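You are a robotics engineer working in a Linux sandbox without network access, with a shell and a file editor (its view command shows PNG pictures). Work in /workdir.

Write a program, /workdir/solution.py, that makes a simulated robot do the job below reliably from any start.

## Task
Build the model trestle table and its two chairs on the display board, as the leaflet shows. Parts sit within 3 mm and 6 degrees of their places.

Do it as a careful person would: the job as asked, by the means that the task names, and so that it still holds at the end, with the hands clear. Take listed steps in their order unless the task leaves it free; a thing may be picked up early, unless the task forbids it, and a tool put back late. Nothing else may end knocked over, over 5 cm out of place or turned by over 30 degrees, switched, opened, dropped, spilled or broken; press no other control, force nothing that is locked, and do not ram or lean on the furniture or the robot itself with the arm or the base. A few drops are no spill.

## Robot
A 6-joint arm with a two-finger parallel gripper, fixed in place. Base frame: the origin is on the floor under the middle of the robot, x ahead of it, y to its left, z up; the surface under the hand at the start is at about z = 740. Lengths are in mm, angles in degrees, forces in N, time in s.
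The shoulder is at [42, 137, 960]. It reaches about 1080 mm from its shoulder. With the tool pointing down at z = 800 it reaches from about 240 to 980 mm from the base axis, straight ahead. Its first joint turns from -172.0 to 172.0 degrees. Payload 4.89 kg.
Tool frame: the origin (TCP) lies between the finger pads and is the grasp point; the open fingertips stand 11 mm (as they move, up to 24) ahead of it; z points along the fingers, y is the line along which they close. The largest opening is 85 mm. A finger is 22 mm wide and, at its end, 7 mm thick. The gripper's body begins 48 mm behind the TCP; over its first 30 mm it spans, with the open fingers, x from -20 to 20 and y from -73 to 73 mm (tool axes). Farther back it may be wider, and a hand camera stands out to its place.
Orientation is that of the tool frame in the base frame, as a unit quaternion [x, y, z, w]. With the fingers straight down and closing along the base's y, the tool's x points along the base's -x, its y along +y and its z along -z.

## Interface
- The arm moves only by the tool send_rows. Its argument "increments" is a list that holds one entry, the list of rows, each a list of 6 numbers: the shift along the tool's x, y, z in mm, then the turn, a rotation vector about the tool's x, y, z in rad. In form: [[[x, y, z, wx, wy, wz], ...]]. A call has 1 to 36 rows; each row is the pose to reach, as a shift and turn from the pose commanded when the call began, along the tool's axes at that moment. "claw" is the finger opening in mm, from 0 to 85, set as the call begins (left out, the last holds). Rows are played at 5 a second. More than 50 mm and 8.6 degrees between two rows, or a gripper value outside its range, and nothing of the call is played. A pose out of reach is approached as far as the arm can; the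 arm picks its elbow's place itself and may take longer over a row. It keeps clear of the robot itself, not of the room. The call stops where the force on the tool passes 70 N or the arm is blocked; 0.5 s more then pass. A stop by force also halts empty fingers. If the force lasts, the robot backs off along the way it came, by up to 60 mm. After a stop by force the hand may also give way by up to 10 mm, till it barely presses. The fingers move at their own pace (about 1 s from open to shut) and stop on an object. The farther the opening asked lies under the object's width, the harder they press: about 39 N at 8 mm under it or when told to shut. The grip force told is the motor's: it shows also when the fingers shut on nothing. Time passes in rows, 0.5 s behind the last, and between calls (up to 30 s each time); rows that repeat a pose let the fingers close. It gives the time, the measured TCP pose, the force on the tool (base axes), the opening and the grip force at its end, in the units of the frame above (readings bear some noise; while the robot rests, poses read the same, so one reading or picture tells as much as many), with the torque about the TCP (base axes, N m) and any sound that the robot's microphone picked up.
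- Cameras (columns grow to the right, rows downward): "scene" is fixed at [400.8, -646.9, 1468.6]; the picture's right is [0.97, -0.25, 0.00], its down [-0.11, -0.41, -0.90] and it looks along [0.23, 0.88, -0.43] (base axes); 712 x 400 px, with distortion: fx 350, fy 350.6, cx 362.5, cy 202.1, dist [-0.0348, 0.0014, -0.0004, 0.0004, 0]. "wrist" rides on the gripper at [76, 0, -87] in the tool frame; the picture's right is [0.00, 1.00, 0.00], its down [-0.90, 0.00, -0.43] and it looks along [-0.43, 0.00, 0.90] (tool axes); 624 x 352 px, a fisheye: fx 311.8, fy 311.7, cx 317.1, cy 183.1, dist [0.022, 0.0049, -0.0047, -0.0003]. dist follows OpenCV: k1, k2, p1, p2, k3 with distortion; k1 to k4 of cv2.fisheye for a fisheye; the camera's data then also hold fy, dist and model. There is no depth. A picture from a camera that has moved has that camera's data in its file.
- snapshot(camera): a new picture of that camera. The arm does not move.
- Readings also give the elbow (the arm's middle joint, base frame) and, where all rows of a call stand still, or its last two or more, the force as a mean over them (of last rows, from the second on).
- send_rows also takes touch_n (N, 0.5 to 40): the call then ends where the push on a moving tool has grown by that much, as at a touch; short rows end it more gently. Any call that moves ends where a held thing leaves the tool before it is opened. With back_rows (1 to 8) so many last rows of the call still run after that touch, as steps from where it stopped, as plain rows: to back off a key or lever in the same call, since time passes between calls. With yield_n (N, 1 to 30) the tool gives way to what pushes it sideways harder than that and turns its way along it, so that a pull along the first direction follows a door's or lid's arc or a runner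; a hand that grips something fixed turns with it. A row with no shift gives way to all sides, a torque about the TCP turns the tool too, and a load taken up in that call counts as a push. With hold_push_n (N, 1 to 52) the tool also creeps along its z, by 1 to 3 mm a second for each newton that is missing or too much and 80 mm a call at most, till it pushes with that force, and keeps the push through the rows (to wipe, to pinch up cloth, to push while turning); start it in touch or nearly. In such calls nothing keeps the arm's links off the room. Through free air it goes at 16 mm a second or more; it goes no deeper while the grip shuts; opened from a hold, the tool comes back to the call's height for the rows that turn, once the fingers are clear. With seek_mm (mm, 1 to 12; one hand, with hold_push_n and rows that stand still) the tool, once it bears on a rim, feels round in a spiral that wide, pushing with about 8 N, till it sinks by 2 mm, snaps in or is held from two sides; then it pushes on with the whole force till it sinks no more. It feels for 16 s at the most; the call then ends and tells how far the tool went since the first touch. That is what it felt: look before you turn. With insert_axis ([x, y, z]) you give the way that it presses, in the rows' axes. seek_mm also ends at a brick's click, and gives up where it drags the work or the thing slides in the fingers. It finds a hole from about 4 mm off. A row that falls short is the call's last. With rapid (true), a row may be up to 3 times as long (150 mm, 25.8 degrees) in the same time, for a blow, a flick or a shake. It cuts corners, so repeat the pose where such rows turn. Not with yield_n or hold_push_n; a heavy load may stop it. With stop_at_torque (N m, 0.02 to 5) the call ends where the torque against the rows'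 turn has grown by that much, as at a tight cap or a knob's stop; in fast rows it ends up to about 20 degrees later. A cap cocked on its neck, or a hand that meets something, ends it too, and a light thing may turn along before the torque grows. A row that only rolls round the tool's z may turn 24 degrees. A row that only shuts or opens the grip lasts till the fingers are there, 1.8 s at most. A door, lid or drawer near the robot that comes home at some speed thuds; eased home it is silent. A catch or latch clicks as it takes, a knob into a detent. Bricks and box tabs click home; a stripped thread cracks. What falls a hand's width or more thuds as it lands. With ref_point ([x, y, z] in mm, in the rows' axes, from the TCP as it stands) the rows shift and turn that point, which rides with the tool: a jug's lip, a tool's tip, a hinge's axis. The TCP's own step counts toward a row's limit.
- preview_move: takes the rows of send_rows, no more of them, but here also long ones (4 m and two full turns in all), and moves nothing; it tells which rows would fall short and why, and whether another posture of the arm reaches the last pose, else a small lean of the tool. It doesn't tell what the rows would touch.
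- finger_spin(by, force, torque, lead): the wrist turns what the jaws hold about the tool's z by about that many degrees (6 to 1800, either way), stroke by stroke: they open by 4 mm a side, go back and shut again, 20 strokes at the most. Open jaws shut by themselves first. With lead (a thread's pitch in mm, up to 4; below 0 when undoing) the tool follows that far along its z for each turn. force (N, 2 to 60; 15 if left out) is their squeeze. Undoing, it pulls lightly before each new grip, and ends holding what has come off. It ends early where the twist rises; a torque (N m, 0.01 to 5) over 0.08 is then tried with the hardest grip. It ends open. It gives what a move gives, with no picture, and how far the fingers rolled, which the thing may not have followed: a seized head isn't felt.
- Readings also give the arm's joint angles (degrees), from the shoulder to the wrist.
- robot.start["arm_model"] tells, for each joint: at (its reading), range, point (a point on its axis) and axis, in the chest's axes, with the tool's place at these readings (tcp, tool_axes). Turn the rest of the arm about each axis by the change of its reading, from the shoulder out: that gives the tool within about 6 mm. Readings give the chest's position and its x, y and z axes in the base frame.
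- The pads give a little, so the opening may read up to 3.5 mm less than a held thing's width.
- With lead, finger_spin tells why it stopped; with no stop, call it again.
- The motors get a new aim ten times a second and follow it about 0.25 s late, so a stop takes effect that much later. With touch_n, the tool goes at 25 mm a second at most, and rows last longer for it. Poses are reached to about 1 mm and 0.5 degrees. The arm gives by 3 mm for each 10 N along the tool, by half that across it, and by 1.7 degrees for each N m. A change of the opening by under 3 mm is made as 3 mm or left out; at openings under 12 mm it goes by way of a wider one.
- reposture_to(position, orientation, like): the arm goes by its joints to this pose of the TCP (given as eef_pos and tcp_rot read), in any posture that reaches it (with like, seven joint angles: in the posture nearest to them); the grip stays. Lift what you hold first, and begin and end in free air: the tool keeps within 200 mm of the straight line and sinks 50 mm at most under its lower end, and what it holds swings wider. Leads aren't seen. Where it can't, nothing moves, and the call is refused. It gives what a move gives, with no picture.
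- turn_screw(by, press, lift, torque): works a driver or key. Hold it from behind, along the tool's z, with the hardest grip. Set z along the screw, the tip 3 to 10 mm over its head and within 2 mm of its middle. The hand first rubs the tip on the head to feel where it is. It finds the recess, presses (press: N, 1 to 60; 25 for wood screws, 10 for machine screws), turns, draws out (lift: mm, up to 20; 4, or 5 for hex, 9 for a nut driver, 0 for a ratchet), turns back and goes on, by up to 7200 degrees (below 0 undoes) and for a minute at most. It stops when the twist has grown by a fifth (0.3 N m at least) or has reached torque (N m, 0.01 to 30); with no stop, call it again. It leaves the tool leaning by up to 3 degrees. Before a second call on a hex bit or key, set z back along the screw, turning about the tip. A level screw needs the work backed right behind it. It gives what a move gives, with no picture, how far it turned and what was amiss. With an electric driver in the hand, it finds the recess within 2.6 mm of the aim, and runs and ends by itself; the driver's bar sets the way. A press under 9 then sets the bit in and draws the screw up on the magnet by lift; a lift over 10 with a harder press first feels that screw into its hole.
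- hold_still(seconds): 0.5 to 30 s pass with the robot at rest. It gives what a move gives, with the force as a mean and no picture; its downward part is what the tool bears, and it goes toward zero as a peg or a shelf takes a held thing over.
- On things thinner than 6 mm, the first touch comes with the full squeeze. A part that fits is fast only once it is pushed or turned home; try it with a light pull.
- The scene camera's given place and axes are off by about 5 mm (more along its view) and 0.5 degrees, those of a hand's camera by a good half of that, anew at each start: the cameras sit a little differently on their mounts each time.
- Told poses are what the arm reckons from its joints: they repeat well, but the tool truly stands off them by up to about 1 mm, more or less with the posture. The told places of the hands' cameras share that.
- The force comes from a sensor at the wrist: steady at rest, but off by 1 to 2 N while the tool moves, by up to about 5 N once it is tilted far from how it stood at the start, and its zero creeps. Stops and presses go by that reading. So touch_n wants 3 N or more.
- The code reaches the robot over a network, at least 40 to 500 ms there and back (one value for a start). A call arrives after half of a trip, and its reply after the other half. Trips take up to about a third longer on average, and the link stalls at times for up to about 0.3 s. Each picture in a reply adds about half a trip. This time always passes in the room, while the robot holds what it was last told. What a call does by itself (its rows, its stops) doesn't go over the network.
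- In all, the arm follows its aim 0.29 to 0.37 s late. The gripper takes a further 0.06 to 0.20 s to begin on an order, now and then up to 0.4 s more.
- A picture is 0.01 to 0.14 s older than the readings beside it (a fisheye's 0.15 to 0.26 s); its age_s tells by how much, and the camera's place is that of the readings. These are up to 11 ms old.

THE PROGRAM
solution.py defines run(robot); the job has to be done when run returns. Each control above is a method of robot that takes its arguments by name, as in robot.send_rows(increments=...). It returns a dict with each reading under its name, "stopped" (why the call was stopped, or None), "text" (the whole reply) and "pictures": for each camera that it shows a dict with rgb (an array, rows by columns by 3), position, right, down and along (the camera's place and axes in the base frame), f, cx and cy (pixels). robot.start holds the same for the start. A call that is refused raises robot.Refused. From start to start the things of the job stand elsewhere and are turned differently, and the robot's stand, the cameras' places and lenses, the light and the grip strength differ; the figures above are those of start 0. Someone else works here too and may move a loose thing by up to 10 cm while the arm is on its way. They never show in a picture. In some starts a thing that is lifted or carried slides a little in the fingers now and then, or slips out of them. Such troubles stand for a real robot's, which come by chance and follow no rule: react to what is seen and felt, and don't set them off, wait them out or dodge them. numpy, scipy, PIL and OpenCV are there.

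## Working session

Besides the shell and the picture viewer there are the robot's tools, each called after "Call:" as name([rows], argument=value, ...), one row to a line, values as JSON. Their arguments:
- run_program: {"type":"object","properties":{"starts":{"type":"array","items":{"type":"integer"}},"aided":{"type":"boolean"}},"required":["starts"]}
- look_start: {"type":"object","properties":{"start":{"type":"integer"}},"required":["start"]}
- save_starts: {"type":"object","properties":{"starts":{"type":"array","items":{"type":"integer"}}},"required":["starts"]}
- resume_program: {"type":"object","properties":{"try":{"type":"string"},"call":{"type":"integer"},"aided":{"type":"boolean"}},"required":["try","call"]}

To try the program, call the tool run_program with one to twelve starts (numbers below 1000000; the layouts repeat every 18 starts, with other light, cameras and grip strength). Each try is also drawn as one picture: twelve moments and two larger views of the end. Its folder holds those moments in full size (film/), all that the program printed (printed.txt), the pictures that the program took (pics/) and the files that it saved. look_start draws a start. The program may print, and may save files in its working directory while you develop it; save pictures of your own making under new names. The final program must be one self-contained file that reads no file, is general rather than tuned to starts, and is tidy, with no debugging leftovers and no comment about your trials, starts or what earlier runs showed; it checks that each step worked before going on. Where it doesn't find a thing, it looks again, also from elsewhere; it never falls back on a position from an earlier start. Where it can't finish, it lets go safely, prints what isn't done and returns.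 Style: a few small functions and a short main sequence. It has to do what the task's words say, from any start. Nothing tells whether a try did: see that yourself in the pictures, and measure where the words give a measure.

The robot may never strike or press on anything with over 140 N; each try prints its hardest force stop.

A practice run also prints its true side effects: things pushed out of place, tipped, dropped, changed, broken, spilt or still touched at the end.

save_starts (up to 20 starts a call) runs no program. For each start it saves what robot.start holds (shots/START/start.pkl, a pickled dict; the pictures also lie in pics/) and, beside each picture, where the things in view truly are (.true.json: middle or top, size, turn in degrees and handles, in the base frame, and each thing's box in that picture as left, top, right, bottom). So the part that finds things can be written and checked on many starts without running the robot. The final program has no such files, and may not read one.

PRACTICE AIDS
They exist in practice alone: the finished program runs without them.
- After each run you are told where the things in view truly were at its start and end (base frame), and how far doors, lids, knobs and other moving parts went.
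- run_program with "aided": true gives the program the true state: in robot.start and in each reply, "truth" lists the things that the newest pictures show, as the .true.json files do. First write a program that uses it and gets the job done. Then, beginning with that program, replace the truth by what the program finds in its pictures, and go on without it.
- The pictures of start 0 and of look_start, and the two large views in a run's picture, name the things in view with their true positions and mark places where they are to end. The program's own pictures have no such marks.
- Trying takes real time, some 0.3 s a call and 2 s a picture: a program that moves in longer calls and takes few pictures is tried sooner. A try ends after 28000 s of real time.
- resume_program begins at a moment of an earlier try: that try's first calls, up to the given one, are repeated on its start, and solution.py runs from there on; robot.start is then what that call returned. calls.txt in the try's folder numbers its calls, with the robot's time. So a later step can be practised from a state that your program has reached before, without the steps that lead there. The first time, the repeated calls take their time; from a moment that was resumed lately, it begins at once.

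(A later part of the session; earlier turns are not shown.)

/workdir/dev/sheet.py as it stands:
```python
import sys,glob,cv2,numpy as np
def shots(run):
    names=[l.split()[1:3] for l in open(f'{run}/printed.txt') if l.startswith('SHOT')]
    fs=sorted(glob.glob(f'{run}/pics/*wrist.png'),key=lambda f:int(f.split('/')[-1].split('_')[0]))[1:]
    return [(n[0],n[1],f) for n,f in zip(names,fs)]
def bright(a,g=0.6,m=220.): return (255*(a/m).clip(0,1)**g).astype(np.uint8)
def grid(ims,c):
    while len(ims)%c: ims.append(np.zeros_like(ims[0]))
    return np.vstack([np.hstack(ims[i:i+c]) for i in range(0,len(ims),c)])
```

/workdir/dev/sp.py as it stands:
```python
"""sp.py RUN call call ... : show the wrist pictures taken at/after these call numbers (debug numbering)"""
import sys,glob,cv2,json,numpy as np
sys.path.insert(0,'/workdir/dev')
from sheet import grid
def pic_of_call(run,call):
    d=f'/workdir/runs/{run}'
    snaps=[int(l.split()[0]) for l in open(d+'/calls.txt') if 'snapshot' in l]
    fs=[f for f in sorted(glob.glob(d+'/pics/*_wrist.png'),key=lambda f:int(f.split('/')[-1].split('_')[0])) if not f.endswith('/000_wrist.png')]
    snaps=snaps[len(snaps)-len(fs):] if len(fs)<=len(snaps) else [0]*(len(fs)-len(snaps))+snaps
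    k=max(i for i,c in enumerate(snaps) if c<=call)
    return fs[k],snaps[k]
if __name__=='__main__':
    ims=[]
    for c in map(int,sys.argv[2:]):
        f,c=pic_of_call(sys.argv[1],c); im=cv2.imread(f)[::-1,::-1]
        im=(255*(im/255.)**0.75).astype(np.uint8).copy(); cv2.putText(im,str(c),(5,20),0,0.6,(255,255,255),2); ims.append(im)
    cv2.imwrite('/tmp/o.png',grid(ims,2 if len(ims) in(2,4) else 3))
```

Call:
run_program(starts=[54,61,64,58,60,62,63,65], aided=true)

```text
start 54: the program ran to its end; ended at 635 s after 168 calls; force stops 0; side effects: none; picture: runs/024_start54/film.png
truly, at the start (base frame, mm): table foot middle [678.0, 128.0, 750.0], turned 29.0 degrees; lower arch middle [630.0, 244.0, 766.0], turned -41.0 degrees; upper arch middle [728.0, 179.0, 759.0], turned -143.0 degrees; table bearer middle [306.0, 360.0, 748.0], turned 48.0 degrees; chair frame middle [772.0, -32.0, 769.0], turned 129.0 degrees; chair splat middle [788.0, 351.0, 776.0], turned -45.0 degrees; crest rail middle [700.0, -8.0, 748.0], turned 61.0 degrees; leather seat middle [814.0, 133.0, 747.0], turned 45.0 degrees; table foot middle [563.0, 135.0, 750.0], turned 68.0 degrees; lower arch middle [484.0, 205.0, 766.0], turned 28.0 degrees; upper arch middle [668.0, 523.0, 759.0], turned 28.0 degrees; table bearer middle [449.0, 325.0, 760.0], turned -141.0 degrees; chair frame middle [739.0, 556.0, 769.0], turned 178.0 degrees; chair splat middle [856.0, 283.0, 776.0], turned -45.0 degrees; crest rail middle [746.0, 67.0, 748.0], turned -121.0 degrees; leather seat middle [916.0, 183.0, 747.0], turned 113.0 degrees
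truly, at the end (base frame, mm): table foot middle [678.0, 128.0, 750.0], turned 29.0 degrees; lower arch middle [630.0, 244.0, 766.0], turned -41.0 degrees; upper arch middle [728.0, 179.0, 759.0], turned -143.0 degrees; table bearer middle [306.0, 360.0, 748.0], turned 48.0 degrees; chair frame middle [910.0, -67.0, 768.0], turned -14.0 degrees; chair splat middle [788.0, 351.0, 776.0], turned -45.0 degrees; crest rail middle [700.0, -8.0, 748.0], turned 61.0 degrees; leather seat middle [814.0, 133.0, 747.0], turned 45.0 degrees; table foot middle [563.0, 135.0, 750.0], turned 68.0 degrees; lower arch middle [484.0, 205.0, 766.0], turned 28.0 degrees; upper arch middle [668.0, 523.0, 759.0], turned 28.0 degrees; table bearer middle [449.0, 325.0, 760.0], turned -141.0 degrees; chair frame middle [555.0, 537.0, 778.0], turned -45.0 degrees; chair splat middle [856.0, 283.0, 776.0], turned -45.0 degrees; crest rail middle [746.0, 67.0, 748.0], turned -121.0 degrees; leather seat middle [916.0, 183.0, 747.0], turned 113.0 degrees
the frame has slipped from the fingers
stopped: no frame was found
not built in: frame, seat, seat, splat, splat, crest, crest, foot, foot, lower, lower, stretcher, upper, upper, bearer, bearer, plank, plank, plank

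start 61: the program ran to its end; ended at 1511 s after 618 calls; force stops 0; side effects: high arch1 on the floor; picture: runs/024_start61/film.png
truly, at the start (base frame, mm): table foot middle [606.0, 178.0, 750.0], turned 49.0 degrees; lower arch middle [667.0, 79.0, 766.0], turned -16.0 degrees; upper arch middle [885.0, 232.0, 753.0], turned 119.0 degrees; table bearer middle [531.0, 299.0, 755.0], turned 72.0 degrees; chair frame middle [915.0, 394.0, 769.0], turned 27.0 degrees; chair splat middle [797.0, 374.0, 776.0], turned -41.0 degrees; crest rail middle [485.0, 227.0, 748.0], turned 141.0 degrees; leather seat middle [1002.0, 274.0, 747.0], turned 19.0 degrees; table foot middle [850.0, 115.0, 750.0], turned -69.0 degrees; lower arch middle [830.0, -24.0, 766.0], turned 46.0 degrees; upper arch middle [745.0, 42.0, 759.0], turned 125.0 degrees; table bearer middle [222.0, 494.0, 748.0], turned -137.0 degrees; chair frame middle [829.0, 507.0, 769.0], turned 171.0 degrees; chair splat middle [870.0, 311.0, 776.0], turned -41.0 degrees; crest rail middle [697.0, 226.0, 748.0], turned -123.0 degrees; leather seat middle [736.0, 111.0, 747.0], turned -177.0 degrees
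truly, at the end (base frame, mm): table foot middle [500.0, 511.0, 764.0], turned 135.0 degrees; lower arch middle [610.0, 401.0, 792.0], turned -45.0 degrees; upper arch middle [500.0, 512.0, 824.0], turned 136.0 degrees; table bearer middle [531.0, 299.0, 755.0], turned 72.0 degrees; chair frame middle [672.0, 491.0, 777.0], turned -45.0 degrees; chair splat middle [604.0, 588.0, 830.0], turned -45.0 degrees; crest rail middle [687.0, 506.0, 866.0], turned 136.0 degrees; leather seat middle [669.0, 488.0, 809.0], turned -45.0 degrees; table foot middle [611.0, 401.0, 764.0], turned -45.0 degrees; lower arch middle [500.0, 512.0, 792.0], turned 136.0 degrees; upper arch middle [222.0, 656.0, 7.0], turned 60.0 degrees; table bearer middle [222.0, 494.0, 748.0], turned -137.0 degrees; chair frame middle [590.0, 573.0, 777.0], turned -45.0 degrees; chair splat middle [682.0, 512.0, 832.0], turned -108.0 degrees; crest rail middle [604.0, 588.0, 864.0], turned -45.0 degrees; leather seat middle [587.0, 571.0, 809.0], turned 135.0 degrees
the frame is not between the fingers
the frame has slipped from the fingers
the splat has slipped from the fingers
the upper has slipped from the fingers
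stopped: no upper was found
not built in: upper, bearer, bearer, plank, plank, plank

start 64: the program ran to its end; ended at 2285 s after 899 calls; force stops 0; side effects: none; picture: runs/024_start64/film.png
truly, at the start (base frame, mm): table foot middle [575.0, 183.0, 750.0], turned -132.0 degrees; lower arch middle [754.0, 129.0, 766.0], turned -158.0 degrees; upper arch middle [825.0, 46.0, 759.0], turned -112.0 degrees; table bearer middle [443.0, 336.0, 760.0], turned 45.0 degrees; chair frame middle [901.0, 400.0, 769.0], turned -126.0 degrees; chair splat middle [780.0, 389.0, 776.0], turned -42.0 degrees; crest rail middle [788.0, 551.0, 748.0], turned -27.0 degrees; leather seat middle [835.0, 138.0, 747.0], turned -62.0 degrees; table foot middle [684.0, 97.0, 750.0], turned 53.0 degrees; lower arch middle [916.0, 206.0, 766.0], turned -146.0 degrees; upper arch middle [848.0, 95.0, 760.0], turned -142.0 degrees; table bearer middle [366.0, 334.0, 748.0], turned -130.0 degrees; chair frame middle [634.0, 242.0, 769.0], turned 117.0 degrees; chair splat middle [851.0, 325.0, 776.0], turned -42.0 degrees; crest rail middle [765.0, 217.0, 748.0], turned 62.0 degrees; leather seat middle [981.0, 316.0, 747.0], turned -72.0 degrees
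truly, at the end (base frame, mm): table foot middle [500.0, 511.0, 764.0], turned -45.0 degrees; lower arch middle [610.0, 401.0, 792.0], turned -45.0 degrees; upper arch middle [610.0, 401.0, 824.0], turned -47.0 degrees; table bearer middle [443.0, 336.0, 760.0], turned 45.0 degrees; chair frame middle [672.0, 491.0, 777.0], turned -45.0 degrees; chair splat middle [605.0, 588.0, 830.0], turned -45.0 degrees; crest rail middle [687.0, 506.0, 864.0], turned -45.0 degrees; leather seat middle [587.0, 570.0, 809.0], turned -46.0 degrees; table foot middle [610.0, 401.0, 764.0], turned 135.0 degrees; lower arch middle [500.0, 512.0, 792.0], turned -44.0 degrees; upper arch middle [501.0, 511.0, 824.0], turned -44.0 degrees; table bearer middle [366.0, 334.0, 748.0], turned -130.0 degrees; chair frame middle [590.0, 573.0, 777.0], turned -45.0 degrees; chair splat middle [687.0, 506.0, 830.0], turned -45.0 degrees; crest rail middle [605.0, 588.0, 864.0], turned 135.0 degrees; leather seat middle [669.0, 488.0, 809.0], turned -45.0 degrees
the frame has slipped from the fingers
the frame is not between the fingers
the seat has slipped from the fingers
the foot has slipped from the fingers
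the lower has slipped from the fingers
the fingers met something beside the lower
the lower has slipped from the fingers
the upper has slipped from the fingers
the upper is not where it was seen
the upper has slipped from the fingers
the upper is not where it was seen
the upper is not where it was seen
stopped: no upper was found
not built in: upper, bearer, bearer, plank, plank, plank

start 58: the program ran to its end; ended at 1455 s after 594 calls; force stops 0; side effects: none; picture: runs/024_start58/film.png
truly, at the start (base frame, mm): table foot middle [474.0, -283.0, 750.0], turned -45.0 degrees; lower arch middle [872.0, -433.0, 766.0], turned 49.0 degrees; upper arch middle [389.0, -546.0, 759.0], turned -177.0 degrees; table bearer middle [692.0, -24.0, 748.0], turned 120.0 degrees; chair frame middle [660.0, -647.0, 769.0], turned 179.0 degrees; chair splat middle [692.0, -489.0, 776.0], turned -135.0 degrees; crest rail middle [542.0, -354.0, 748.0], turned -20.0 degrees; leather seat middle [426.0, -584.0, 747.0], turned 57.0 degrees; table foot middle [371.0, -385.0, 750.0], turned -45.0 degrees; lower arch middle [571.0, -194.0, 766.0], turned 154.0 degrees; upper arch middle [466.0, -590.0, 761.0], turned -123.0 degrees; table bearer middle [684.0, -174.0, 760.0], turned 141.0 degrees; chair frame middle [555.0, -609.0, 769.0], turned 46.0 degrees; chair splat middle [624.0, -557.0, 776.0], turned -135.0 degrees; crest rail middle [536.0, -427.0, 748.0], turned 105.0 degrees; leather seat middle [393.0, -475.0, 747.0], turned -43.0 degrees
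truly, at the end (base frame, mm): table foot middle [474.0, -283.0, 750.0], turned -45.0 degrees; lower arch middle [872.0, -433.0, 766.0], turned 49.0 degrees; table bearer middle [692.0, -24.0, 748.0], turned 120.0 degrees; chair frame middle [868.0, -258.0, 781.0], turned -128.0 degrees; chair splat middle [734.0, -452.0, 774.0], turned -135.0 degrees; crest rail middle [542.0, -354.0, 748.0], turned -20.0 degrees; leather seat middle [807.0, -351.0, 809.0], turned 45.0 degrees; lower arch middle [571.0, -194.0, 766.0], turned 154.0 degrees; table bearer middle [684.0, -174.0, 760.0], turned 141.0 degrees; chair frame middle [809.0, -354.0, 777.0], turned -135.0 degrees; chair splat middle [907.0, -287.0, 782.0], turned -135.0 degrees; crest rail middle [536.0, -427.0, 748.0], turned 105.0 degrees; leather seat middle [805.0, -206.0, 761.0], turned 73.0 degrees; table stretcher middle [898.0, 85.0, 756.0], turned -135.0 degrees; table plank middle [955.0, 28.0, 756.0], turned -135.0 degrees; table plank middle [1011.0, -28.0, 756.0], turned -135.0 degrees
the frame has slipped from the fingers
the frame is not where it was seen
the frame is not between the fingers
the seat has slipped from the fingers
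the splat has slipped from the fingers
the splat is not where it was seen
the splat is not where it was seen
the splat is not where it was seen
the splat is not where it was seen
the splat is not where it was seen
the fingers met something beside the splat
the splat is not where it was seen
stopped: the splat could not be fitted
not built in: splat, splat, crest, crest, foot, foot, lower, lower, stretcher, upper, upper, bearer, bearer, plank, plank, plank

start 60: the program ran to its end; ended at 2284 s after 800 calls; force stops 0; side effects: none; picture: runs/024_start60/film.png
truly, at the start (base frame, mm): table foot middle [644.0, 17.0, 750.0], turned 154.0 degrees; lower arch middle [498.0, 110.0, 766.0], turned -66.0 degrees; upper arch middle [515.0, 617.0, 759.0], turned 26.0 degrees; table bearer middle [283.0, 360.0, 760.0], turned 50.0 degrees; chair frame middle [482.0, 311.0, 769.0], turned 38.0 degrees; chair splat middle [650.0, 425.0, 776.0], turned -46.0 degrees; crest rail middle [398.0, 300.0, 748.0], turned -17.0 degrees; leather seat middle [765.0, 182.0, 747.0], turned 167.0 degrees; table foot middle [557.0, 166.0, 750.0], turned -107.0 degrees; lower arch middle [573.0, 293.0, 766.0], turned -165.0 degrees; upper arch middle [642.0, 108.0, 747.0], turned 100.0 degrees; table bearer middle [306.0, 390.0, 760.0], turned 50.0 degrees; chair frame middle [741.0, 87.0, 769.0], turned -38.0 degrees; chair splat middle [716.0, 356.0, 776.0], turned -46.0 degrees; crest rail middle [453.0, 237.0, 748.0], turned -91.0 degrees; leather seat middle [682.0, 156.0, 747.0], turned 159.0 degrees
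truly, at the end (base frame, mm): table foot middle [433.0, 437.0, 764.0], turned 135.0 degrees; lower arch middle [324.0, 547.0, 792.0], turned -45.0 degrees; table bearer middle [434.0, 437.0, 843.0], turned 134.0 degrees; chair frame middle [495.0, 526.0, 777.0], turned -45.0 degrees; chair splat middle [428.0, 622.0, 830.0], turned -45.0 degrees; crest rail middle [429.0, 622.0, 864.0], turned 135.0 degrees; leather seat middle [493.0, 523.0, 809.0], turned 135.0 degrees; table foot middle [323.0, 547.0, 764.0], turned -45.0 degrees; lower arch middle [434.0, 437.0, 792.0], turned 134.0 degrees; table bearer middle [324.0, 548.0, 843.0], turned 134.0 degrees; chair frame middle [413.0, 608.0, 777.0], turned -45.0 degrees; chair splat middle [510.0, 541.0, 830.0], turned -45.0 degrees; crest rail middle [510.0, 542.0, 864.0], turned -45.0 degrees; leather seat middle [410.0, 606.0, 809.0], turned -45.0 degrees; table stretcher middle [379.0, 492.0, 800.0], turned 135.0 degrees; table plank middle [379.0, 492.0, 848.0], turned 135.0 degrees
the seat has slipped from the fingers
the splat is not between the fingers
the splat is not between the fingers
the upper has slipped from the fingers
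the foot is not between the fingers
the lower is not where it was seen
the lower has slipped from the fingers
the upper has slipped from the fingers
the table and both chairs are built

start 62: the program ran to its end; ended at 1561 s after 723 calls; force stops 0; side effects: none; picture: runs/024_start62/film.png
truly, at the start (base frame, mm): table foot middle [473.0, 312.0, 750.0], turned -120.0 degrees; lower arch middle [779.0, 601.0, 766.0], turned -136.0 degrees; upper arch middle [789.0, 212.0, 759.0], turned -101.0 degrees; table bearer middle [397.0, 445.0, 760.0], turned 61.0 degrees; chair frame middle [669.0, 383.0, 769.0], turned 155.0 degrees; chair splat middle [790.0, 488.0, 776.0], turned -49.0 degrees; crest rail middle [603.0, 231.0, 748.0], turned 140.0 degrees; leather seat middle [636.0, 314.0, 747.0], turned -45.0 degrees; table foot middle [689.0, 172.0, 750.0], turned -101.0 degrees; lower arch middle [533.0, 357.0, 766.0], turned -15.0 degrees; upper arch middle [908.0, 298.0, 760.0], turned 106.0 degrees; table bearer middle [251.0, 524.0, 748.0], turned -134.0 degrees; chair frame middle [751.0, 316.0, 769.0], turned -32.0 degrees; chair splat middle [853.0, 416.0, 776.0], turned -49.0 degrees; crest rail middle [576.0, 279.0, 748.0], turned 47.0 degrees; leather seat middle [858.0, 295.0, 747.0], turned -138.0 degrees
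truly, at the end (base frame, mm): table foot middle [575.0, 507.0, 764.0], turned -45.0 degrees; lower arch middle [575.0, 507.0, 792.0], turned 135.0 degrees; chair frame middle [641.0, 602.0, 782.0], turned -45.0 degrees; chair splat middle [656.0, 616.0, 835.0], turned -45.0 degrees; crest rail middle [649.0, 607.0, 830.0], turned 135.0 degrees; leather seat middle [552.0, 676.0, 809.0], turned -46.0 degrees; table foot middle [465.0, 617.0, 764.0], turned -45.0 degrees; lower arch middle [464.0, 617.0, 792.0], turned -45.0 degrees; table bearer middle [576.0, 507.0, 843.0], turned 135.0 degrees; chair frame middle [555.0, 679.0, 777.0], turned -45.0 degrees; chair splat middle [570.0, 694.0, 830.0], turned -45.0 degrees; crest rail middle [570.0, 694.0, 864.0], turned 135.0 degrees; leather seat middle [639.0, 599.0, 814.0], turned -45.0 degrees; table stretcher middle [520.0, 563.0, 800.0], turned 135.0 degrees; table plank middle [520.0, 563.0, 848.0], turned 135.0 degrees; table plank middle [553.0, 595.0, 848.0], turned 135.0 degrees
the crest has slipped from the fingers
the upper is not where it was seen
the plank has slipped from the fingers
the table and both chairs are built

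start 63: the program ran to its end; ended at 2535 s after 934 calls; force stops 0; side effects: none; picture: runs/024_start63/film.png
truly, at the start (base frame, mm): table foot middle [529.0, 296.0, 750.0], turned -125.0 degrees; lower arch middle [613.0, 314.0, 766.0], turned -151.0 degrees; upper arch middle [916.0, 462.0, 759.0], turned 172.0 degrees; table bearer middle [395.0, 378.0, 748.0], turned -133.0 degrees; chair frame middle [687.0, 339.0, 769.0], turned -42.0 degrees; chair splat middle [790.0, 459.0, 776.0], turned -32.0 degrees; crest rail middle [722.0, 608.0, 748.0], turned -64.0 degrees; leather seat middle [904.0, 575.0, 747.0], turned -163.0 degrees; table foot middle [829.0, 75.0, 750.0], turned -166.0 degrees; lower arch middle [686.0, 201.0, 766.0], turned 153.0 degrees; upper arch middle [955.0, 355.0, 759.0], turned 8.0 degrees; table bearer middle [437.0, 397.0, 760.0], turned 51.0 degrees; chair frame middle [808.0, 205.0, 769.0], turned 86.0 degrees; chair splat middle [871.0, 408.0, 776.0], turned -32.0 degrees; crest rail middle [722.0, 266.0, 748.0], turned -11.0 degrees; leather seat middle [919.0, 211.0, 747.0], turned 115.0 degrees
truly, at the end (base frame, mm): table foot middle [529.0, 296.0, 750.0], turned -125.0 degrees; lower arch middle [613.0, 314.0, 766.0], turned -151.0 degrees; upper arch middle [916.0, 462.0, 759.0], turned 172.0 degrees; table bearer middle [395.0, 378.0, 748.0], turned -133.0 degrees; chair frame middle [590.0, 644.0, 777.0], turned -45.0 degrees; chair splat middle [605.0, 659.0, 830.0], turned -45.0 degrees; crest rail middle [605.0, 659.0, 864.0], turned -45.0 degrees; leather seat middle [670.0, 559.0, 809.0], turned 135.0 degrees; table foot middle [829.0, 75.0, 750.0], turned -166.0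 degrees; lower arch middle [686.0, 201.0, 766.0], turned 153.0 degrees; upper arch middle [955.0, 355.0, 759.0], turned 8.0 degrees; table bearer middle [437.0, 397.0, 760.0], turned 51.0 degrees; chair frame middle [672.0, 561.0, 777.0], turned -45.0 degrees; chair splat middle [687.0, 576.0, 830.0], turned -45.0 degrees; crest rail middle [691.0, 428.0, 745.0], turned -158.0 degrees; leather seat middle [587.0, 641.0, 809.0], turned 134.0 degrees
the frame has slipped from the fingers
the seat has slipped from the fingers
the seat has slipped from the fingers
the seat is not where it was seen
the splat is not where it was seen
the crest has slipped from the fingers
the fingers met something beside the crest
no way was found to move the crest aside
no way was found to move the crest aside
no way was found to move the crest aside
no way was found to move the crest aside
no way was found to move the crest aside
the crest was not gripped as planned
the crest was not gripped as planned
the fingers met something beside the crest
no way was found to move the crest aside
no way was found to move the crest aside
no way was found to move the crest aside
no way was found to move the crest aside
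no way was found to move the crest aside
stopped: the crest could not be fitted
not built in: crest, foot, foot, lower, lower, stretcher, upper, upper, bearer, bearer, plank, plank, plank

start 65: the program ran to its end; ended at 2027 s after 790 calls; force stops 0; side effects: none; picture: runs/024_start65/film.png
truly, at the start (base frame, mm): table foot middle [467.0, 268.0, 750.0], turned 54.0 degrees; lower arch middle [507.0, 310.0, 766.0], turned -136.0 degrees; upper arch middle [424.0, 376.0, 759.0], turned 14.0 degrees; table bearer middle [241.0, 549.0, 748.0], turned 77.0 degrees; chair frame middle [677.0, 275.0, 769.0], turned -52.0 degrees; chair splat middle [684.0, 484.0, 776.0], turned -11.0 degrees; crest rail middle [859.0, 238.0, 748.0], turned -35.0 degrees; leather seat middle [680.0, 94.0, 747.0], turned 29.0 degrees; table foot middle [591.0, 167.0, 750.0], turned -112.0 degrees; lower arch middle [540.0, 383.0, 766.0], turned -128.0 degrees; upper arch middle [728.0, 147.0, 759.0], turned 40.0 degrees; table bearer middle [600.0, 663.0, 748.0], turned -120.0 degrees; chair frame middle [613.0, 338.0, 769.0], turned 134.0 degrees; chair splat middle [778.0, 465.0, 776.0], turned -11.0 degrees; crest rail middle [359.0, 357.0, 748.0], turned 5.0 degrees; leather seat middle [867.0, 513.0, 747.0], turned -142.0 degrees
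truly, at the end (base frame, mm): table foot middle [504.0, 507.0, 764.0], turned 135.0 degrees; lower arch middle [504.0, 507.0, 792.0], turned -45.0 degrees; upper arch middle [504.0, 507.0, 824.0], turned -46.0 degrees; table bearer middle [241.0, 549.0, 748.0], turned 77.0 degrees; chair frame middle [484.0, 679.0, 777.0], turned -45.0 degrees; chair splat middle [580.0, 612.0, 830.0], turned 135.0 degrees; crest rail middle [580.0, 611.0, 864.0], turned -45.0 degrees; leather seat middle [563.0, 593.0, 809.0], turned -45.0 degrees; table foot middle [394.0, 617.0, 764.0], turned -45.0 degrees; lower arch middle [395.0, 617.0, 792.0], turned -45.0 degrees; upper arch middle [395.0, 617.0, 824.0], turned 135.0 degrees; table bearer middle [600.0, 663.0, 748.0], turned -120.0 degrees; chair frame middle [566.0, 597.0, 777.0], turned -45.0 degrees; chair splat middle [499.0, 694.0, 830.0], turned -45.0 degrees; crest rail middle [499.0, 694.0, 864.0], turned -45.0 degrees; leather seat middle [480.0, 676.0, 809.0], turned -45.0 degrees
the frame has slipped from the fingers
the seat has slipped from the fingers
the seat is not between the fingers
the splat has slipped from the fingers
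the splat is not where it was seen
the fingers met something beside the splat
the splat is not where it was seen
the splat was not gripped as planned
the splat is not where it was seen
the splat is not between the fingers
the stretcher has slipped from the fingers
the upper has slipped from the fingers
the upper is not where it was seen
stopped: no upper was found
not built in: upper, bearer, bearer, plank, plank, plank
```

```bash
cd /workdir && ls runs | tail -9 && grep -Ev "\] (fix|down|settle|pregrasp) " runs/024_start62/log.txt | cut -c1-150 | sed -n '/=== step 6/,/=== step 8/p' | head -70; grep -Ev "\] (fix|down|settle|pregrasp) " runs/024_start62/log.txt | cut -c1-150 | sed -n '/=== step 20/,$p' | head -50
```

```text
023_start69
024_start54
024_start58
024_start60
024_start61
024_start62
024_start63
024_start64
024_start65
[155] === step 6 cpu 56
[159] squared [ 0.56 -0.15  0.51  0.04  0.11 -0.02] 9.6 [ 0.4 -0.2  0.3]
[166] inspect crest [ 0.05  0.34 -0.19  1.71 -0.01  0.09] 0.61 z 0.02 tilt 0.0
[166] plan crest [  0.     0.    20.46 127.29 127.29   0.  ] 58.4 72.4 1.85 0.0
[171] grip 58.4 58.8 39.7 [-0.4 -0.2  0.6]
[173] INJECT at [575.71 277.46 851.  ]
[175] set down [  77.69   81.85 -105.36   -0.05    0.08  -23.91] dropped lost
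[177] >>> the crest has slipped from the fingers
[186] squared [-0.39 -0.49  0.02 -0.19 -0.17  0.34] 10.0 [-0.2 -0.2  0.4]
[193] inspect crest [ 0.48  0.62  0.27  0.98 -1.09  0.53] 0.61 z 0.02 tilt 0.0
[193] plan crest [  0.     0.    20.46 127.29 127.29   0.  ] 58.4 72.4 1.84 0.0
[198] grip 58.4 58.8 39.1 [-0.2 -0.3  0.7]
[201] held [-0.03 -0.02  0.   -0.12  0.05  0.17] 0.65 loose [-0.93  1.22  2.84] 0.69
[201] under splat [-0.06  0.44  0.01 -0.01 -0.    0.04] 0.48 tilt 0.01
[203] held [ 0.02  0.01  0.    0.05  0.09 -0.1 ] 0.64 loose [-0.8   1.16  3.39] 0.72
[203] under splat [ 0.06  0.13  0.   -0.01  0.   -0.  ] 0.47 tilt 0.02
[204] insert err [ 0.43 -0.69 -0.9  -0.02 -0.35  0.16] [ 0.  -0.6  0.9] [0.07, -0.02, -0.01] row 11: the force on the tool None
[205] held [-0.01  0.    0.    0.03  0.05 -0.03] 0.66 loose [-0.13  0.   -4.17] 0.67
[205] under splat [ 0.18 -0.06 -0.   -0.    0.   -0.03] 0.5 tilt 0.02
[205] in? 1.05
[208] under splat [ 0.02 -0.03 -0.   -0.    0.   -0.  ] 0.47 tilt 0.02
[208] verify [-0.24 -0.17  1.07  0.18 -0.16 -0.37] 0.51 offset 1.27 home 0.45 0.16
[208] === step 7 cpu 64
[212] squared [-0.86  0.18 -0.6   0.19  0.17  0.04] 10.0 [-0.4 -0.4  0.1]
[219] inspect crest [ 0.44 -0.27 -0.47 -0.39 -2.02  0.19] 0.59 z 0.02 tilt 0.0
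[219] plan crest [   0.      0.     20.46  127.29 -127.29    0.  ] 58.4 72.4 1.75 0.0
[224] grip 58.4 58.8 39.1 [ 0.  -0.6  0.9]
[227] held [-0.44 -0.   -0.01 -0.02  0.38  0.12] 0.68 loose [-0.97  0.8   2.57] 0.72
[227] under splat [ 0.03  0.6   0.01 -0.02  0.   -0.02] 0.47 tilt 0.02
[228] INJECT at [650.17 611.87 893.91]
[232] set down [  0.59   1.11 -12.86  -0.32   0.19   0.15] stopped in row 7: the force on the tool changed by as much a 
[238] squared [-0.71  0.52 -0.07  0.13  0.32  0.02] 10.0 [-0.3 -0.5  0.2]
[245] inspect crest [ 0.49  0.4  -0.86  0.19 -0.32  0.06] 0.5 z 12.02 tilt 0.0
[245] plan crest [   0.      0.     20.46  127.29 -127.29    0.  ] 58.4 72.4 1.75 0.0
[250] grip 58.4 58.8 37.9 [-0.2 -0.3  0.8]
[253] held [-0.56 -0.02 -0.01 -0.09 -0.07  0.14] 0.38 loose [-0.16  0.26 -4.74] 0.47
[253] under splat [-0.02 -0.04 -0.   -0.   -0.   -0.09] 0.39 tilt 0.02
[255] held [-0.04 -0.01 -0.   -0.03 -0.02  0.05] 0.36 loose [-0.18  0.23 -4.68] 0.45
[255] SLID [-0.18  0.    0.23 -0.07 -4.68  0.12] 0.36 0.45
[255] under splat [-0.04 -0.28 -0.01  0.01 -0.    0.05] 0.36 tilt 0.01
[256] insert err [  1.74  -0.56 -18.49   0.06  -2.94   0.42] [-0.1 -0.2  1.5] [-0.01, -0.03, 0.01] row 4: the force on the tool  None
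[258] held [-0.2  -0.01 -0.   -0.06  0.35  0.08] 0.46 loose [-0.26  0.06 -3.66] 0.48
[258] under splat [-0.07 -0.    0.   -0.   -0.    0.07] 0.42 tilt 0.01
[259] insert err [  1.36  -0.68 -17.13   0.04   0.65   0.01] [-0.2 -0.9  0.4] [0.11, -0.03, -0.03] row 5: the force on the tool  None
[261] held [-0.1   0.   -0.    0.01  0.04 -0.02] 0.4 loose [-0.36 -0.29 -2.14] 0.49
[261] under splat [-0.17  0.11 -0.   -0.   -0.    0.06] 0.41 tilt 0.02
[262] insert err [  0.46  -0.36 -16.96  -0.    -0.07   0.1 ] [-0.1 -0.6  0.6] [0.07, -0.01, -0.01] row 4: the force on the tool  None
[264] held [-0.04  0.   -0.    0.01  0.08 -0.01] 0.41 loose [-0.48 -0.19 -1.36] 0.49
[264] under splat [-0.13  0.47  0.   -0.01 -0.   -0.01] 0.41 tilt 0.03
[265] insert err [  3.35  -0.81 -15.45  -0.04  -0.16  -0.33] [-0.3 -0.8  0. ] [0.09, -0.04, 0.0] row 5: the force on the tool  None
[267] held [-0.02  0.01 -0.    0.03  0.11 -0.05] 0.28 loose [-0.52 -0.46  0.53] 0.39
[267] SLID [-0.52  0.   -0.46 -0.03  0.53  0.05] 0.28 0.39
[267] under splat [-0.22 -0.27 -0.    0.   -0.    0.08] 0.39 tilt 0.03
[268] insert err [  0.17  -0.46 -12.23   0.02   0.12   0.19] [ 0.1 -1.2  1. ] [0.05, 0.01, 0.0] row 6: the force on the tool  None
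[270] held [-0.08 -0.   -0.   -0.01 -0.03  0.03] 0.33 loose [-0.53 -0.51  0.19] 0.33
[270] under splat [ 0.39  0.05 -0.   -0.    0.01 -0.09] 0.23 tilt 0.03
[271] insert err [ -0.65   1.09 -12.1   -0.25   0.11  -0.01] [-0.8 -0.8  0.8] [0.1, 0.06, -0.01] row 4: the force on the tool  None
[273] held [ 0.   -0.    0.   -0.   -0.03  0.02] 0.34 loose [-0.53 -0.53  0.27] 0.39
[273] under splat [ 0.1   0.18  0.   -0.    0.   -0.06] 0.24 tilt 0.03
[274] insert err [ -0.81  -0.78 -12.19  -0.1    0.02   0.02] [-0.3 -0.3  0.9] [0.03, 0.01, -0.01] row 5: the force on the tool  None
[276] held [-0.02  0.   -0.    0.01 -0.02  0.01] 0.34 loose [-0.54 -0.52  0.17] 0.39
[276] under splat [ 0.09  0.31  0.   -0.01  0.   -0.03] 0.25 tilt 0.03
[277] insert err [ -0.42   0.18 -12.27  -0.13   0.1   -0.01] [-0.8 -1.1  1. ] [0.08, 0.05, -0.04] row 6: the force on the tool  None
[279] set down [ 0.38  0.47  0.62  0.05 -0.32 -0.08] stopped in row 13: the force on the tool changed by as much  
[285] squared [-0.65 -0.07 -0.5   0.08 -0.41 -0.07] 9.6 [-0.5 -0.2  0.2]
[292] inspect crest [  0.6    0.97 -11.29  -0.32   0.05   0.07] 0.59 z 0.02 tilt 0.0
[292] plan crest [   0.      0.     20.46  127.29 -127.29    0.  ] 58.4 72.4 1.75 0.0
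[297] grip 58.4 58.8 38.5 [-0.2 -0.4  0.8]
[300] held [-0.52 -0.   -0.01 -0.01  0.28  0.1 ] 0.53 loose [-0.37 -0.1   1.3 ] 0.56
[300] under splat [-0.11  0.23  0.   -0.   -0.    0.02] 0.11 tilt 0.03
[675] === step 20 cpu 135
[677] pressed [ 0.29  0.11 -0.77 -0.26 -0.02 -0.12] 85.2 stopped in row 25:
[680] pressed [ 0.45 -0.75 -1.21 -0.06  0.15 -0.01] 85.2 stopped in row 25:
[685] squared [-0.06 -0.4  -0.21  0.21 -0.09 -0.02] 10.8 [ 0.4 -0.8  0.9]
[691] squared [-0.55 -0.61 -0.15  0.11 -0.04  0.18] 10.0 [ 0.4 -0.5  0.4]
[698] under frame [ 0.01  0.08 -0.    0.   -0.   -0.08] 0.63 tilt 0.02
[698] verify [ 0.06  0.02  1.57 -0.19 -0.03  0.75] 0.62 offset 1.69 home 0.46 0.06
[702] under frame [ 0.4   0.19  0.   -0.01  0.01 -0.14] 0.21 tilt 0.04
[702] verify [ 0.22 -1.61 -0.32  0.09  0.08 -0.59] 0.5 offset 1.92 home 0.12 0.01
[706] under splat [-0.08 -0.17 -0.    0.   -0.    0.15] 0.51 tilt 0.02
[706] verify [ 0.26  0.36  0.54 -0.52  0.25 -0.31] 0.57 offset 1.02 home 0.51 0.3
[710] under splat [-0.02  0.02 -0.   -0.   -0.   -0.02] 0.05 tilt 0.03
[710] verify [ 0.06  2.27 -0.14  0.28  0.03 -0.22] 0.33 offset 2.39 home 0.09 0.02
[714] under bearer [-0.04 -0.   -0.    0.   -0.08  0.  ] 0.15 tilt 0.08
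[714] under bearer [ 0. -0.  0.  0.  0.  0.] 0.1 tilt 0.0
[714] verify [-0.23  1.54 -0.62  0.05  0.01  0.2 ] 0.79 offset 2.11 home 0.73 0.18
[718] under bearer [-0.04 -0.02 -0.    0.   -0.08  0.01] 0.11 tilt 0.08
[718] under bearer [-0. -0. -0.  0. -0.  0.] 0.1 tilt 0.0
[718] verify [-0.26 -0.25 -0.62  0.06 -0.03  0.22] 0.78 offset 1.06 home 0.74 0.47
[722] under bearer [ 0.  0.  0.  0.  0. -0.] 0.0 tilt 0.0
[722] under bearer [ 0. -0.  0.  0.  0.  0.] 0.0 tilt 0.0
[722] verify [ 0.33  1.48 -0.58  0.07 -0.04  0.19] 0.85 offset 2.03 home 0.59 0.66
[723] >>> the table and both chairs are built
```

```bash
cd /workdir && grep -Ev "\] (fix|down|settle|pregrasp) " runs/024_start62/log.txt | cut -c1-150 | sed -n '/\[300\] held/,/=== step 8/p' | head -30; python dev/sp.py 024_start62 245 255 276 300 305 710
```

```text
[300] held [-0.52 -0.   -0.01 -0.01  0.28  0.1 ] 0.53 loose [-0.37 -0.1   1.3 ] 0.56
[300] under splat [-0.11  0.23  0.   -0.   -0.    0.02] 0.11 tilt 0.03
[302] held [-0.09  0.01  0.    0.03  0.26  0.04] 0.59 loose [-0.28 -0.08  3.14] 0.67
[302] under splat [-0.02  0.11  0.   -0.   -0.   -0.01] 0.08 tilt 0.03
[303] insert err [ -0.15  -0.25 -12.25  -0.16  -0.06   0.55] [ 0.  -0.1  1.5] [-0.01, -0.04, 0.03] row 5: the force on the tool  None
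[305] held [-0.05  0.01  0.    0.05  0.21  0.01] 0.63 loose [-0.39 -0.1   1.14] 0.64
[305] under splat [ 0.03  0.04  0.   -0.    0.   -0.  ] 0.07 tilt 0.03
[306] insert err [-0.48  0.07 -5.27  0.27 -0.18 -0.47] [-0.6 -0.4  1.5] [0.04, -0.05, 0.01] row 9: the force on the tool  None
[308] held [-0.03  0.    0.    0.01  0.21  0.06] 0.64 loose [-0.38 -0.1   1.19] 0.64
[308] under splat [-0.06  0.05  0.   -0.   -0.    0.02] 0.07 tilt 0.03
[309] insert err [-0.1  -0.15 -5.26  0.1   0.19  0.13] [-0.5 -0.2  0.7] [0.05, -0.05, 0.01] row 9: the force on the tool  None
[311] held [-0.04  0.01  0.    0.03  0.16  0.04] 0.67 loose [-0.4  -0.1   1.06] 0.67
[311] under splat [-0.09  0.05  0.   -0.   -0.    0.02] 0.07 tilt 0.03
[312] insert err [-0.88  0.08 -5.26  0.25 -0.22  0.15] [-0.2  0.2  1.4] [-0.04, -0.04, 0.01] row 10: the force on the tool None
[314] held [-0.02  0.01  0.    0.03  0.17  0.05] 0.65 loose [-0.39 -0.11  1.16] 0.64
[314] under splat [ 0.01  0.06  0.   -0.   -0.   -0.  ] 0.08 tilt 0.03
[315] insert err [ 0.05  0.23 -5.3  -0.06  0.18  0.2 ] [ 0.  -0.6  0.7] [0.07, 0.01, 0.0] row 10: the force on the tool None
[317] held [-0.02  0.01  0.    0.03  0.15  0.04] 0.68 loose [-0.39 -0.11  1.16] 0.68
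[317] under splat [-0.05 -0.02 -0.    0.   -0.    0.  ] 0.07 tilt 0.03
[318] insert err [-0.83  0.36 -4.86  0.29 -0.15 -0.28] [-0.2 -0.5  0.5] [0.06, -0.03, -0.01] row 10: the force on the tool None
[320] held [-0.02  0.01  0.    0.03  0.11  0.04] 0.69 loose [-0.39 -0.11  1.12] 0.68
[320] under splat [-0.03  0.03  0.   -0.   -0.   -0.  ] 0.08 tilt 0.03
[321] insert err [ 0.62 -0.52  2.22 -0.4  -0.09 -0.11] [ 0.3 -0.2  0. ] [0.04, 0.05, 0.01]  None
[322] held [-0.    0.01  0.    0.05  0.15  0.  ] 0.6 loose [-0.33 -0.03  2.98] 0.59
[322] under splat [-0.06  0.02  0.   -0.   -0.    0.  ] 0.1 tilt 0.03
[322] in? 3.81
[324] held [-0.02  0.01  0.01  0.04  0.06  0.02] 0.69 loose [-0.28 -0.06  3.16] 0.67
[324] under splat [ 0.02 -0.01 -0.   -0.    0.   -0.01] 0.07 tilt 0.03
[325] insert err [ -0.24   0.25 -12.08   0.33   0.37  -0.12] [-0.5 -0.5  1.2] [0.05, -0.06, -0.01] row 5: the force on the tool  None
[327] set down [0.08 0.11 0.05 0.21 0.18 0.24] stopped in row 12: the force on the tool changed by as much  
```

View /tmp/o.png

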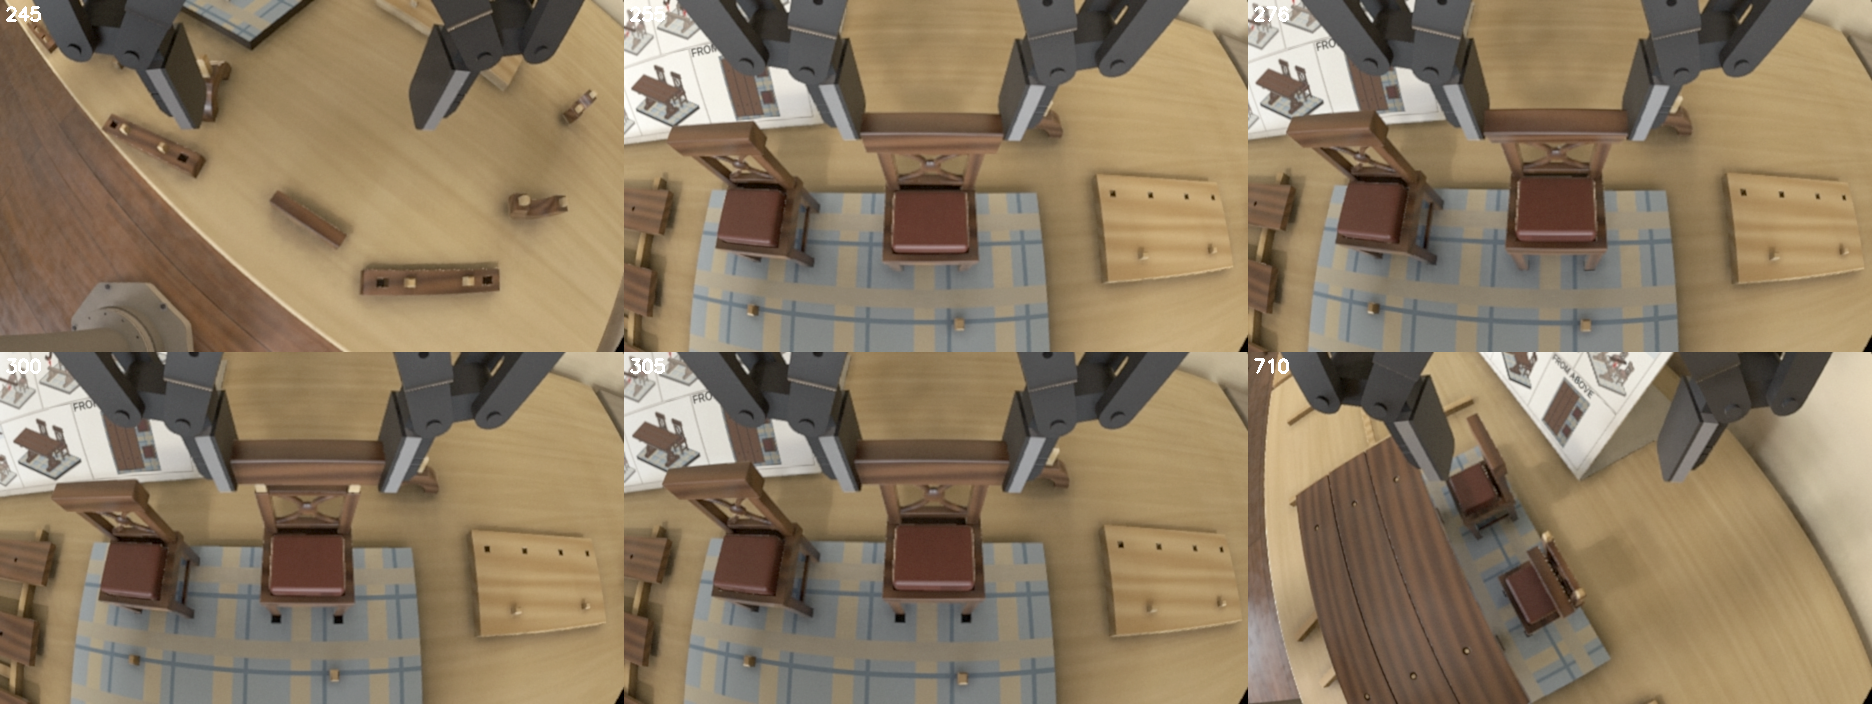

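```bash
cd /workdir && F='\] (fix|down|settle|pregrasp|held|under|in\?) '; echo "--- 61"; grep -Ev "$F" runs/024_start61/log.txt | cut -c1-140 | sed -n '/=== step 4/,/=== step 8/p' | head -60
```

```text
--- 61
[151] === step 4 cpu 54
[156] inspect splat [-0.38  0.04  0.05 -0.1  -0.06  0.04] 0.54 z 4.0 tilt 0.0
[156] plan splat [   0.      0.     51.03  127.29 -127.29    0.  ] 51.8 65.8 1.51 0.0
[161] grip 51.8 51.9 34.0 [0.  0.4 1.2]
[167] insert err [-1.25 -0.37 -7.77 -0.19 -0.01 -0.08] [-0.6 -0.1  1.1] [0.0, -0.07, 0.0] row 9: the force on the tool  None
[170] insert err [ 0.51 -0.08 -0.15 -0.15 -0.09  0.29] [-0.8  0.4  4.2] [-0.06, 0.02, 0.02]  None
[174] verify [ 0.09 -0.85  0.04 -1.24  0.08 -0.43] 0.57 offset 1.05 home 0.51 0.22
[174] === step 5 cpu 59
[179] inspect splat [-0.29  0.05 -0.05  0.02  0.31 -0.01] 0.59 z 4.0 tilt 0.0
[179] plan splat [   0.      0.     51.03  127.29 -127.29    0.  ] 51.8 65.8 1.55 0.0
[184] grip 51.8 51.9 33.7 [0.2 0.6 0.8]
[186] INJECT at [792.09 395.25 891.85]
[188] set down [-24.99 227.82 -96.6   -0.06  -0.1    4.17] dropped lost
[190] >>> the splat has slipped from the fingers
[199] verify [ 60.75  -1.72 -51.02   5.71  -4.71  -0.13] 0.43 offset 80.92 home 0.09 0.05
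[203] inspect splat [ 3.23  0.11  4.26  0.32 -1.84  1.45] 0.42 z 11.33 tilt 8.92
[203] plan splat [ 22.5    0.    44.47   0.   180.01   0.  ] 6.6 20.6 7.02 0.0
[208] grip 6.6 6.4 38.6 [-0.2  0.6 -0.2]
[213] SLID [-0.05  0.09  4.53  0.24 -3.31  0.13] 0.35 0.54
[214] insert err [-0.17  0.52 -3.09  0.09  0.12 -0.04] [0.  0.4 0.8] [-0.07, 0.04, 0.02] row 10: the force on the tool None
[215] harder err [-0.03  0.38 -2.98 -0.21 -0.   -0.05] [ 0.9  0.2 11.1] [-0.13, 0.02, 0.03]  None
[218] insert err [-0.97  0.34 -2.99 -0.06  0.27  0.05] [0.1 0.6 0.8] [-0.07, 0.04, 0.02] row 10: the force on the tool None
[219] harder err [ 0.14  0.34 -2.63 -0.27 -0.26  0.04] [ 0.9 -1.2 10.6] [-0.19, 0.02, 0.02]  None
[222] insert err [ 0.15 -0.17 -2.9  -0.05 -0.11  0.21] [-0.3  0.5  0.9] [-0.07, -0.01, 0.03] row 11: the force on the tool None
[223] harder err [ 0.14  0.4  -2.79 -0.29 -0.13 -0.26] [-0.8  0.1  9.3] [-0.08, 0.02, 0.03]  None
[226] insert err [-0.07  0.01 -2.9   0.21  0.22  0.35] [-0.5  1.   0.9] [-0.13, -0.03, 0.02] row 11: the force on the tool None
[227] harder err [ 0.2   0.44 -2.78 -0.21 -0.22 -0.03] [-0.6 -0.5  9.9] [-0.1, 0.01, 0.01]  None
[230] insert err [ 0.54  0.47 -2.91 -0.02 -0.18  0.11] [-0.6  0.4  0.9] [-0.07, -0.04, 0.02] row 10: the force on the tool None
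[231] harder err [ 0.16  0.81 -2.52 -0.24  0.16 -0.36] [-0.1  0.5  8.8] [0.0, -0.04, 0.01]  None
[234] insert err [ 0.09  0.21 -2.75  0.29 -0.24  0.06] [-0.1  0.6  1.1] [-0.07, 0.01, 0.02] row 10: the force on the tool None
[235] harder err [-0.2   0.06 -2.67 -0.2   0.08  0.05] [ 1.  -0.4  9.6] [-0.09, 0.01, 0.03]  None
[238] insert err [ 0.76  0.41 -2.66  0.43 -0.12 -0.02] [-0.5  0.   0.8] [-0.01, -0.04, 0.03] row 11: the force on the tool None
[239] harder err [-0.09  0.4  -2.71 -0.44 -0.13  0.06] [-1.6  0.1  9.6] [-0.07, -0.02, 0.02]  None
[242] insert err [-0.41  0.41 -2.78  0.3  -0.11 -0.11] [-0.3  0.6  1.2] [-0.04, -0.07, 0.01] row 12: the force on the tool None
[243] harder err [-0.13 -0.44 -2.57 -0.21 -0.15 -0.12] [0.5 0.3 9.7] [-0.13, -0.07, 0.02]  None
[245] set down [ 0.6  -0.01  2.84 -0.15  0.35 -0.  ]  
[252] verify [ 63.74  -1.79 -49.91   7.49  -5.93   1.45] 0.28 offset 83.02 home 0.09 0.05
[256] inspect splat [ 6.53  1.1   1.81  1.64 -6.21 -0.84] 0.38 z 10.57 tilt 15.19
[256] plan splat [ 22.5    0.    44.47   0.   180.01   0.  ] 6.6 20.6 7.4 0.0
[261] grip 6.6 6.4 38.9 [-0.4  1.4 -0.9]
[264] SLID [ 0.02  0.12  6.83 -0.01  1.13  0.14] 0.28 0.44
[267] insert err [-0.16  0.18 -1.1   0.08  0.01 -0.12] [-0.1  0.5  0.8] [-0.07, -0.06, 0.01] row 12: the force on the tool None
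[271] verify [ 0.05  0.6   0.92  0.92 -0.02  1.  ] 0.32 offset 1.42 home 0.29 0.02
[271] === step 6 cpu 73
[275] squared [ 0.23 -0.03  0.46 -0.12  0.3   0.25] 9.9 [0.1 0.5 0.3]
[282] inspect crest [-0.1   0.41  0.48 -0.31 -0.21 -0.04] 0.73 z 0.02 tilt 0.0
[282] plan crest [  0.     0.    20.46 127.29 127.29   0.  ] 58.4 72.4 2.26 0.0
[287] grip 58.4 58.8 36.1 [0.1 0.7 0.6]
[290] SLID [-1.03  0.    2.64 -0.03  2.19  0.03] 0.7 0.79
[293] insert err [-0.06 -0.24 -0.33  0.03  0.26  0.02] [-0.1  0.4  0.3] [-0.07, 0.0, 0.01] row 12: the force on the tool None
[297] verify [ 0.   -0.14  0.44  0.66  0.03  0.02] 0.72 offset 0.61 home 0.64 0.24
[297] === step 7 cpu 76
[301] squared [-0.22 -0.01  0.09 -0.04 -0.11 -0.08] 9.9 [-0.3  0.2  0.3]
[308] inspect crest [ 0.17 -0.5   0.58 -0.84 -0.24  0.26] 0.72 z 0.02 tilt 0.0
[308] plan crest [   0.      0.     20.46  127.29 -127.29    0.  ] 58.4 72.4 1.76 0.0
[313] grip 58.4 58.8 39.3 [-0.1  0.   0.8]
[319] insert err [-0.15 -0.13 -2.12 -0.1   0.19 -0.05] [-0.5  0.4  0.6] [-0.08, -0.06, 0.02] row 12: the force on the tool None
[320] harder err [-0.85 -0.14 -1.82 -0.26 -0.   -0.1 ] [-0.7  0.3  9.2] [-0.05, 0.01, 0.02]  None
[324] verify [-0.35  0.13  2.34 -0.4   0.13  0.1 ] 0.67 offset 2.47 home 0.27 0.06
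[324] === step 8 cpu 78
```

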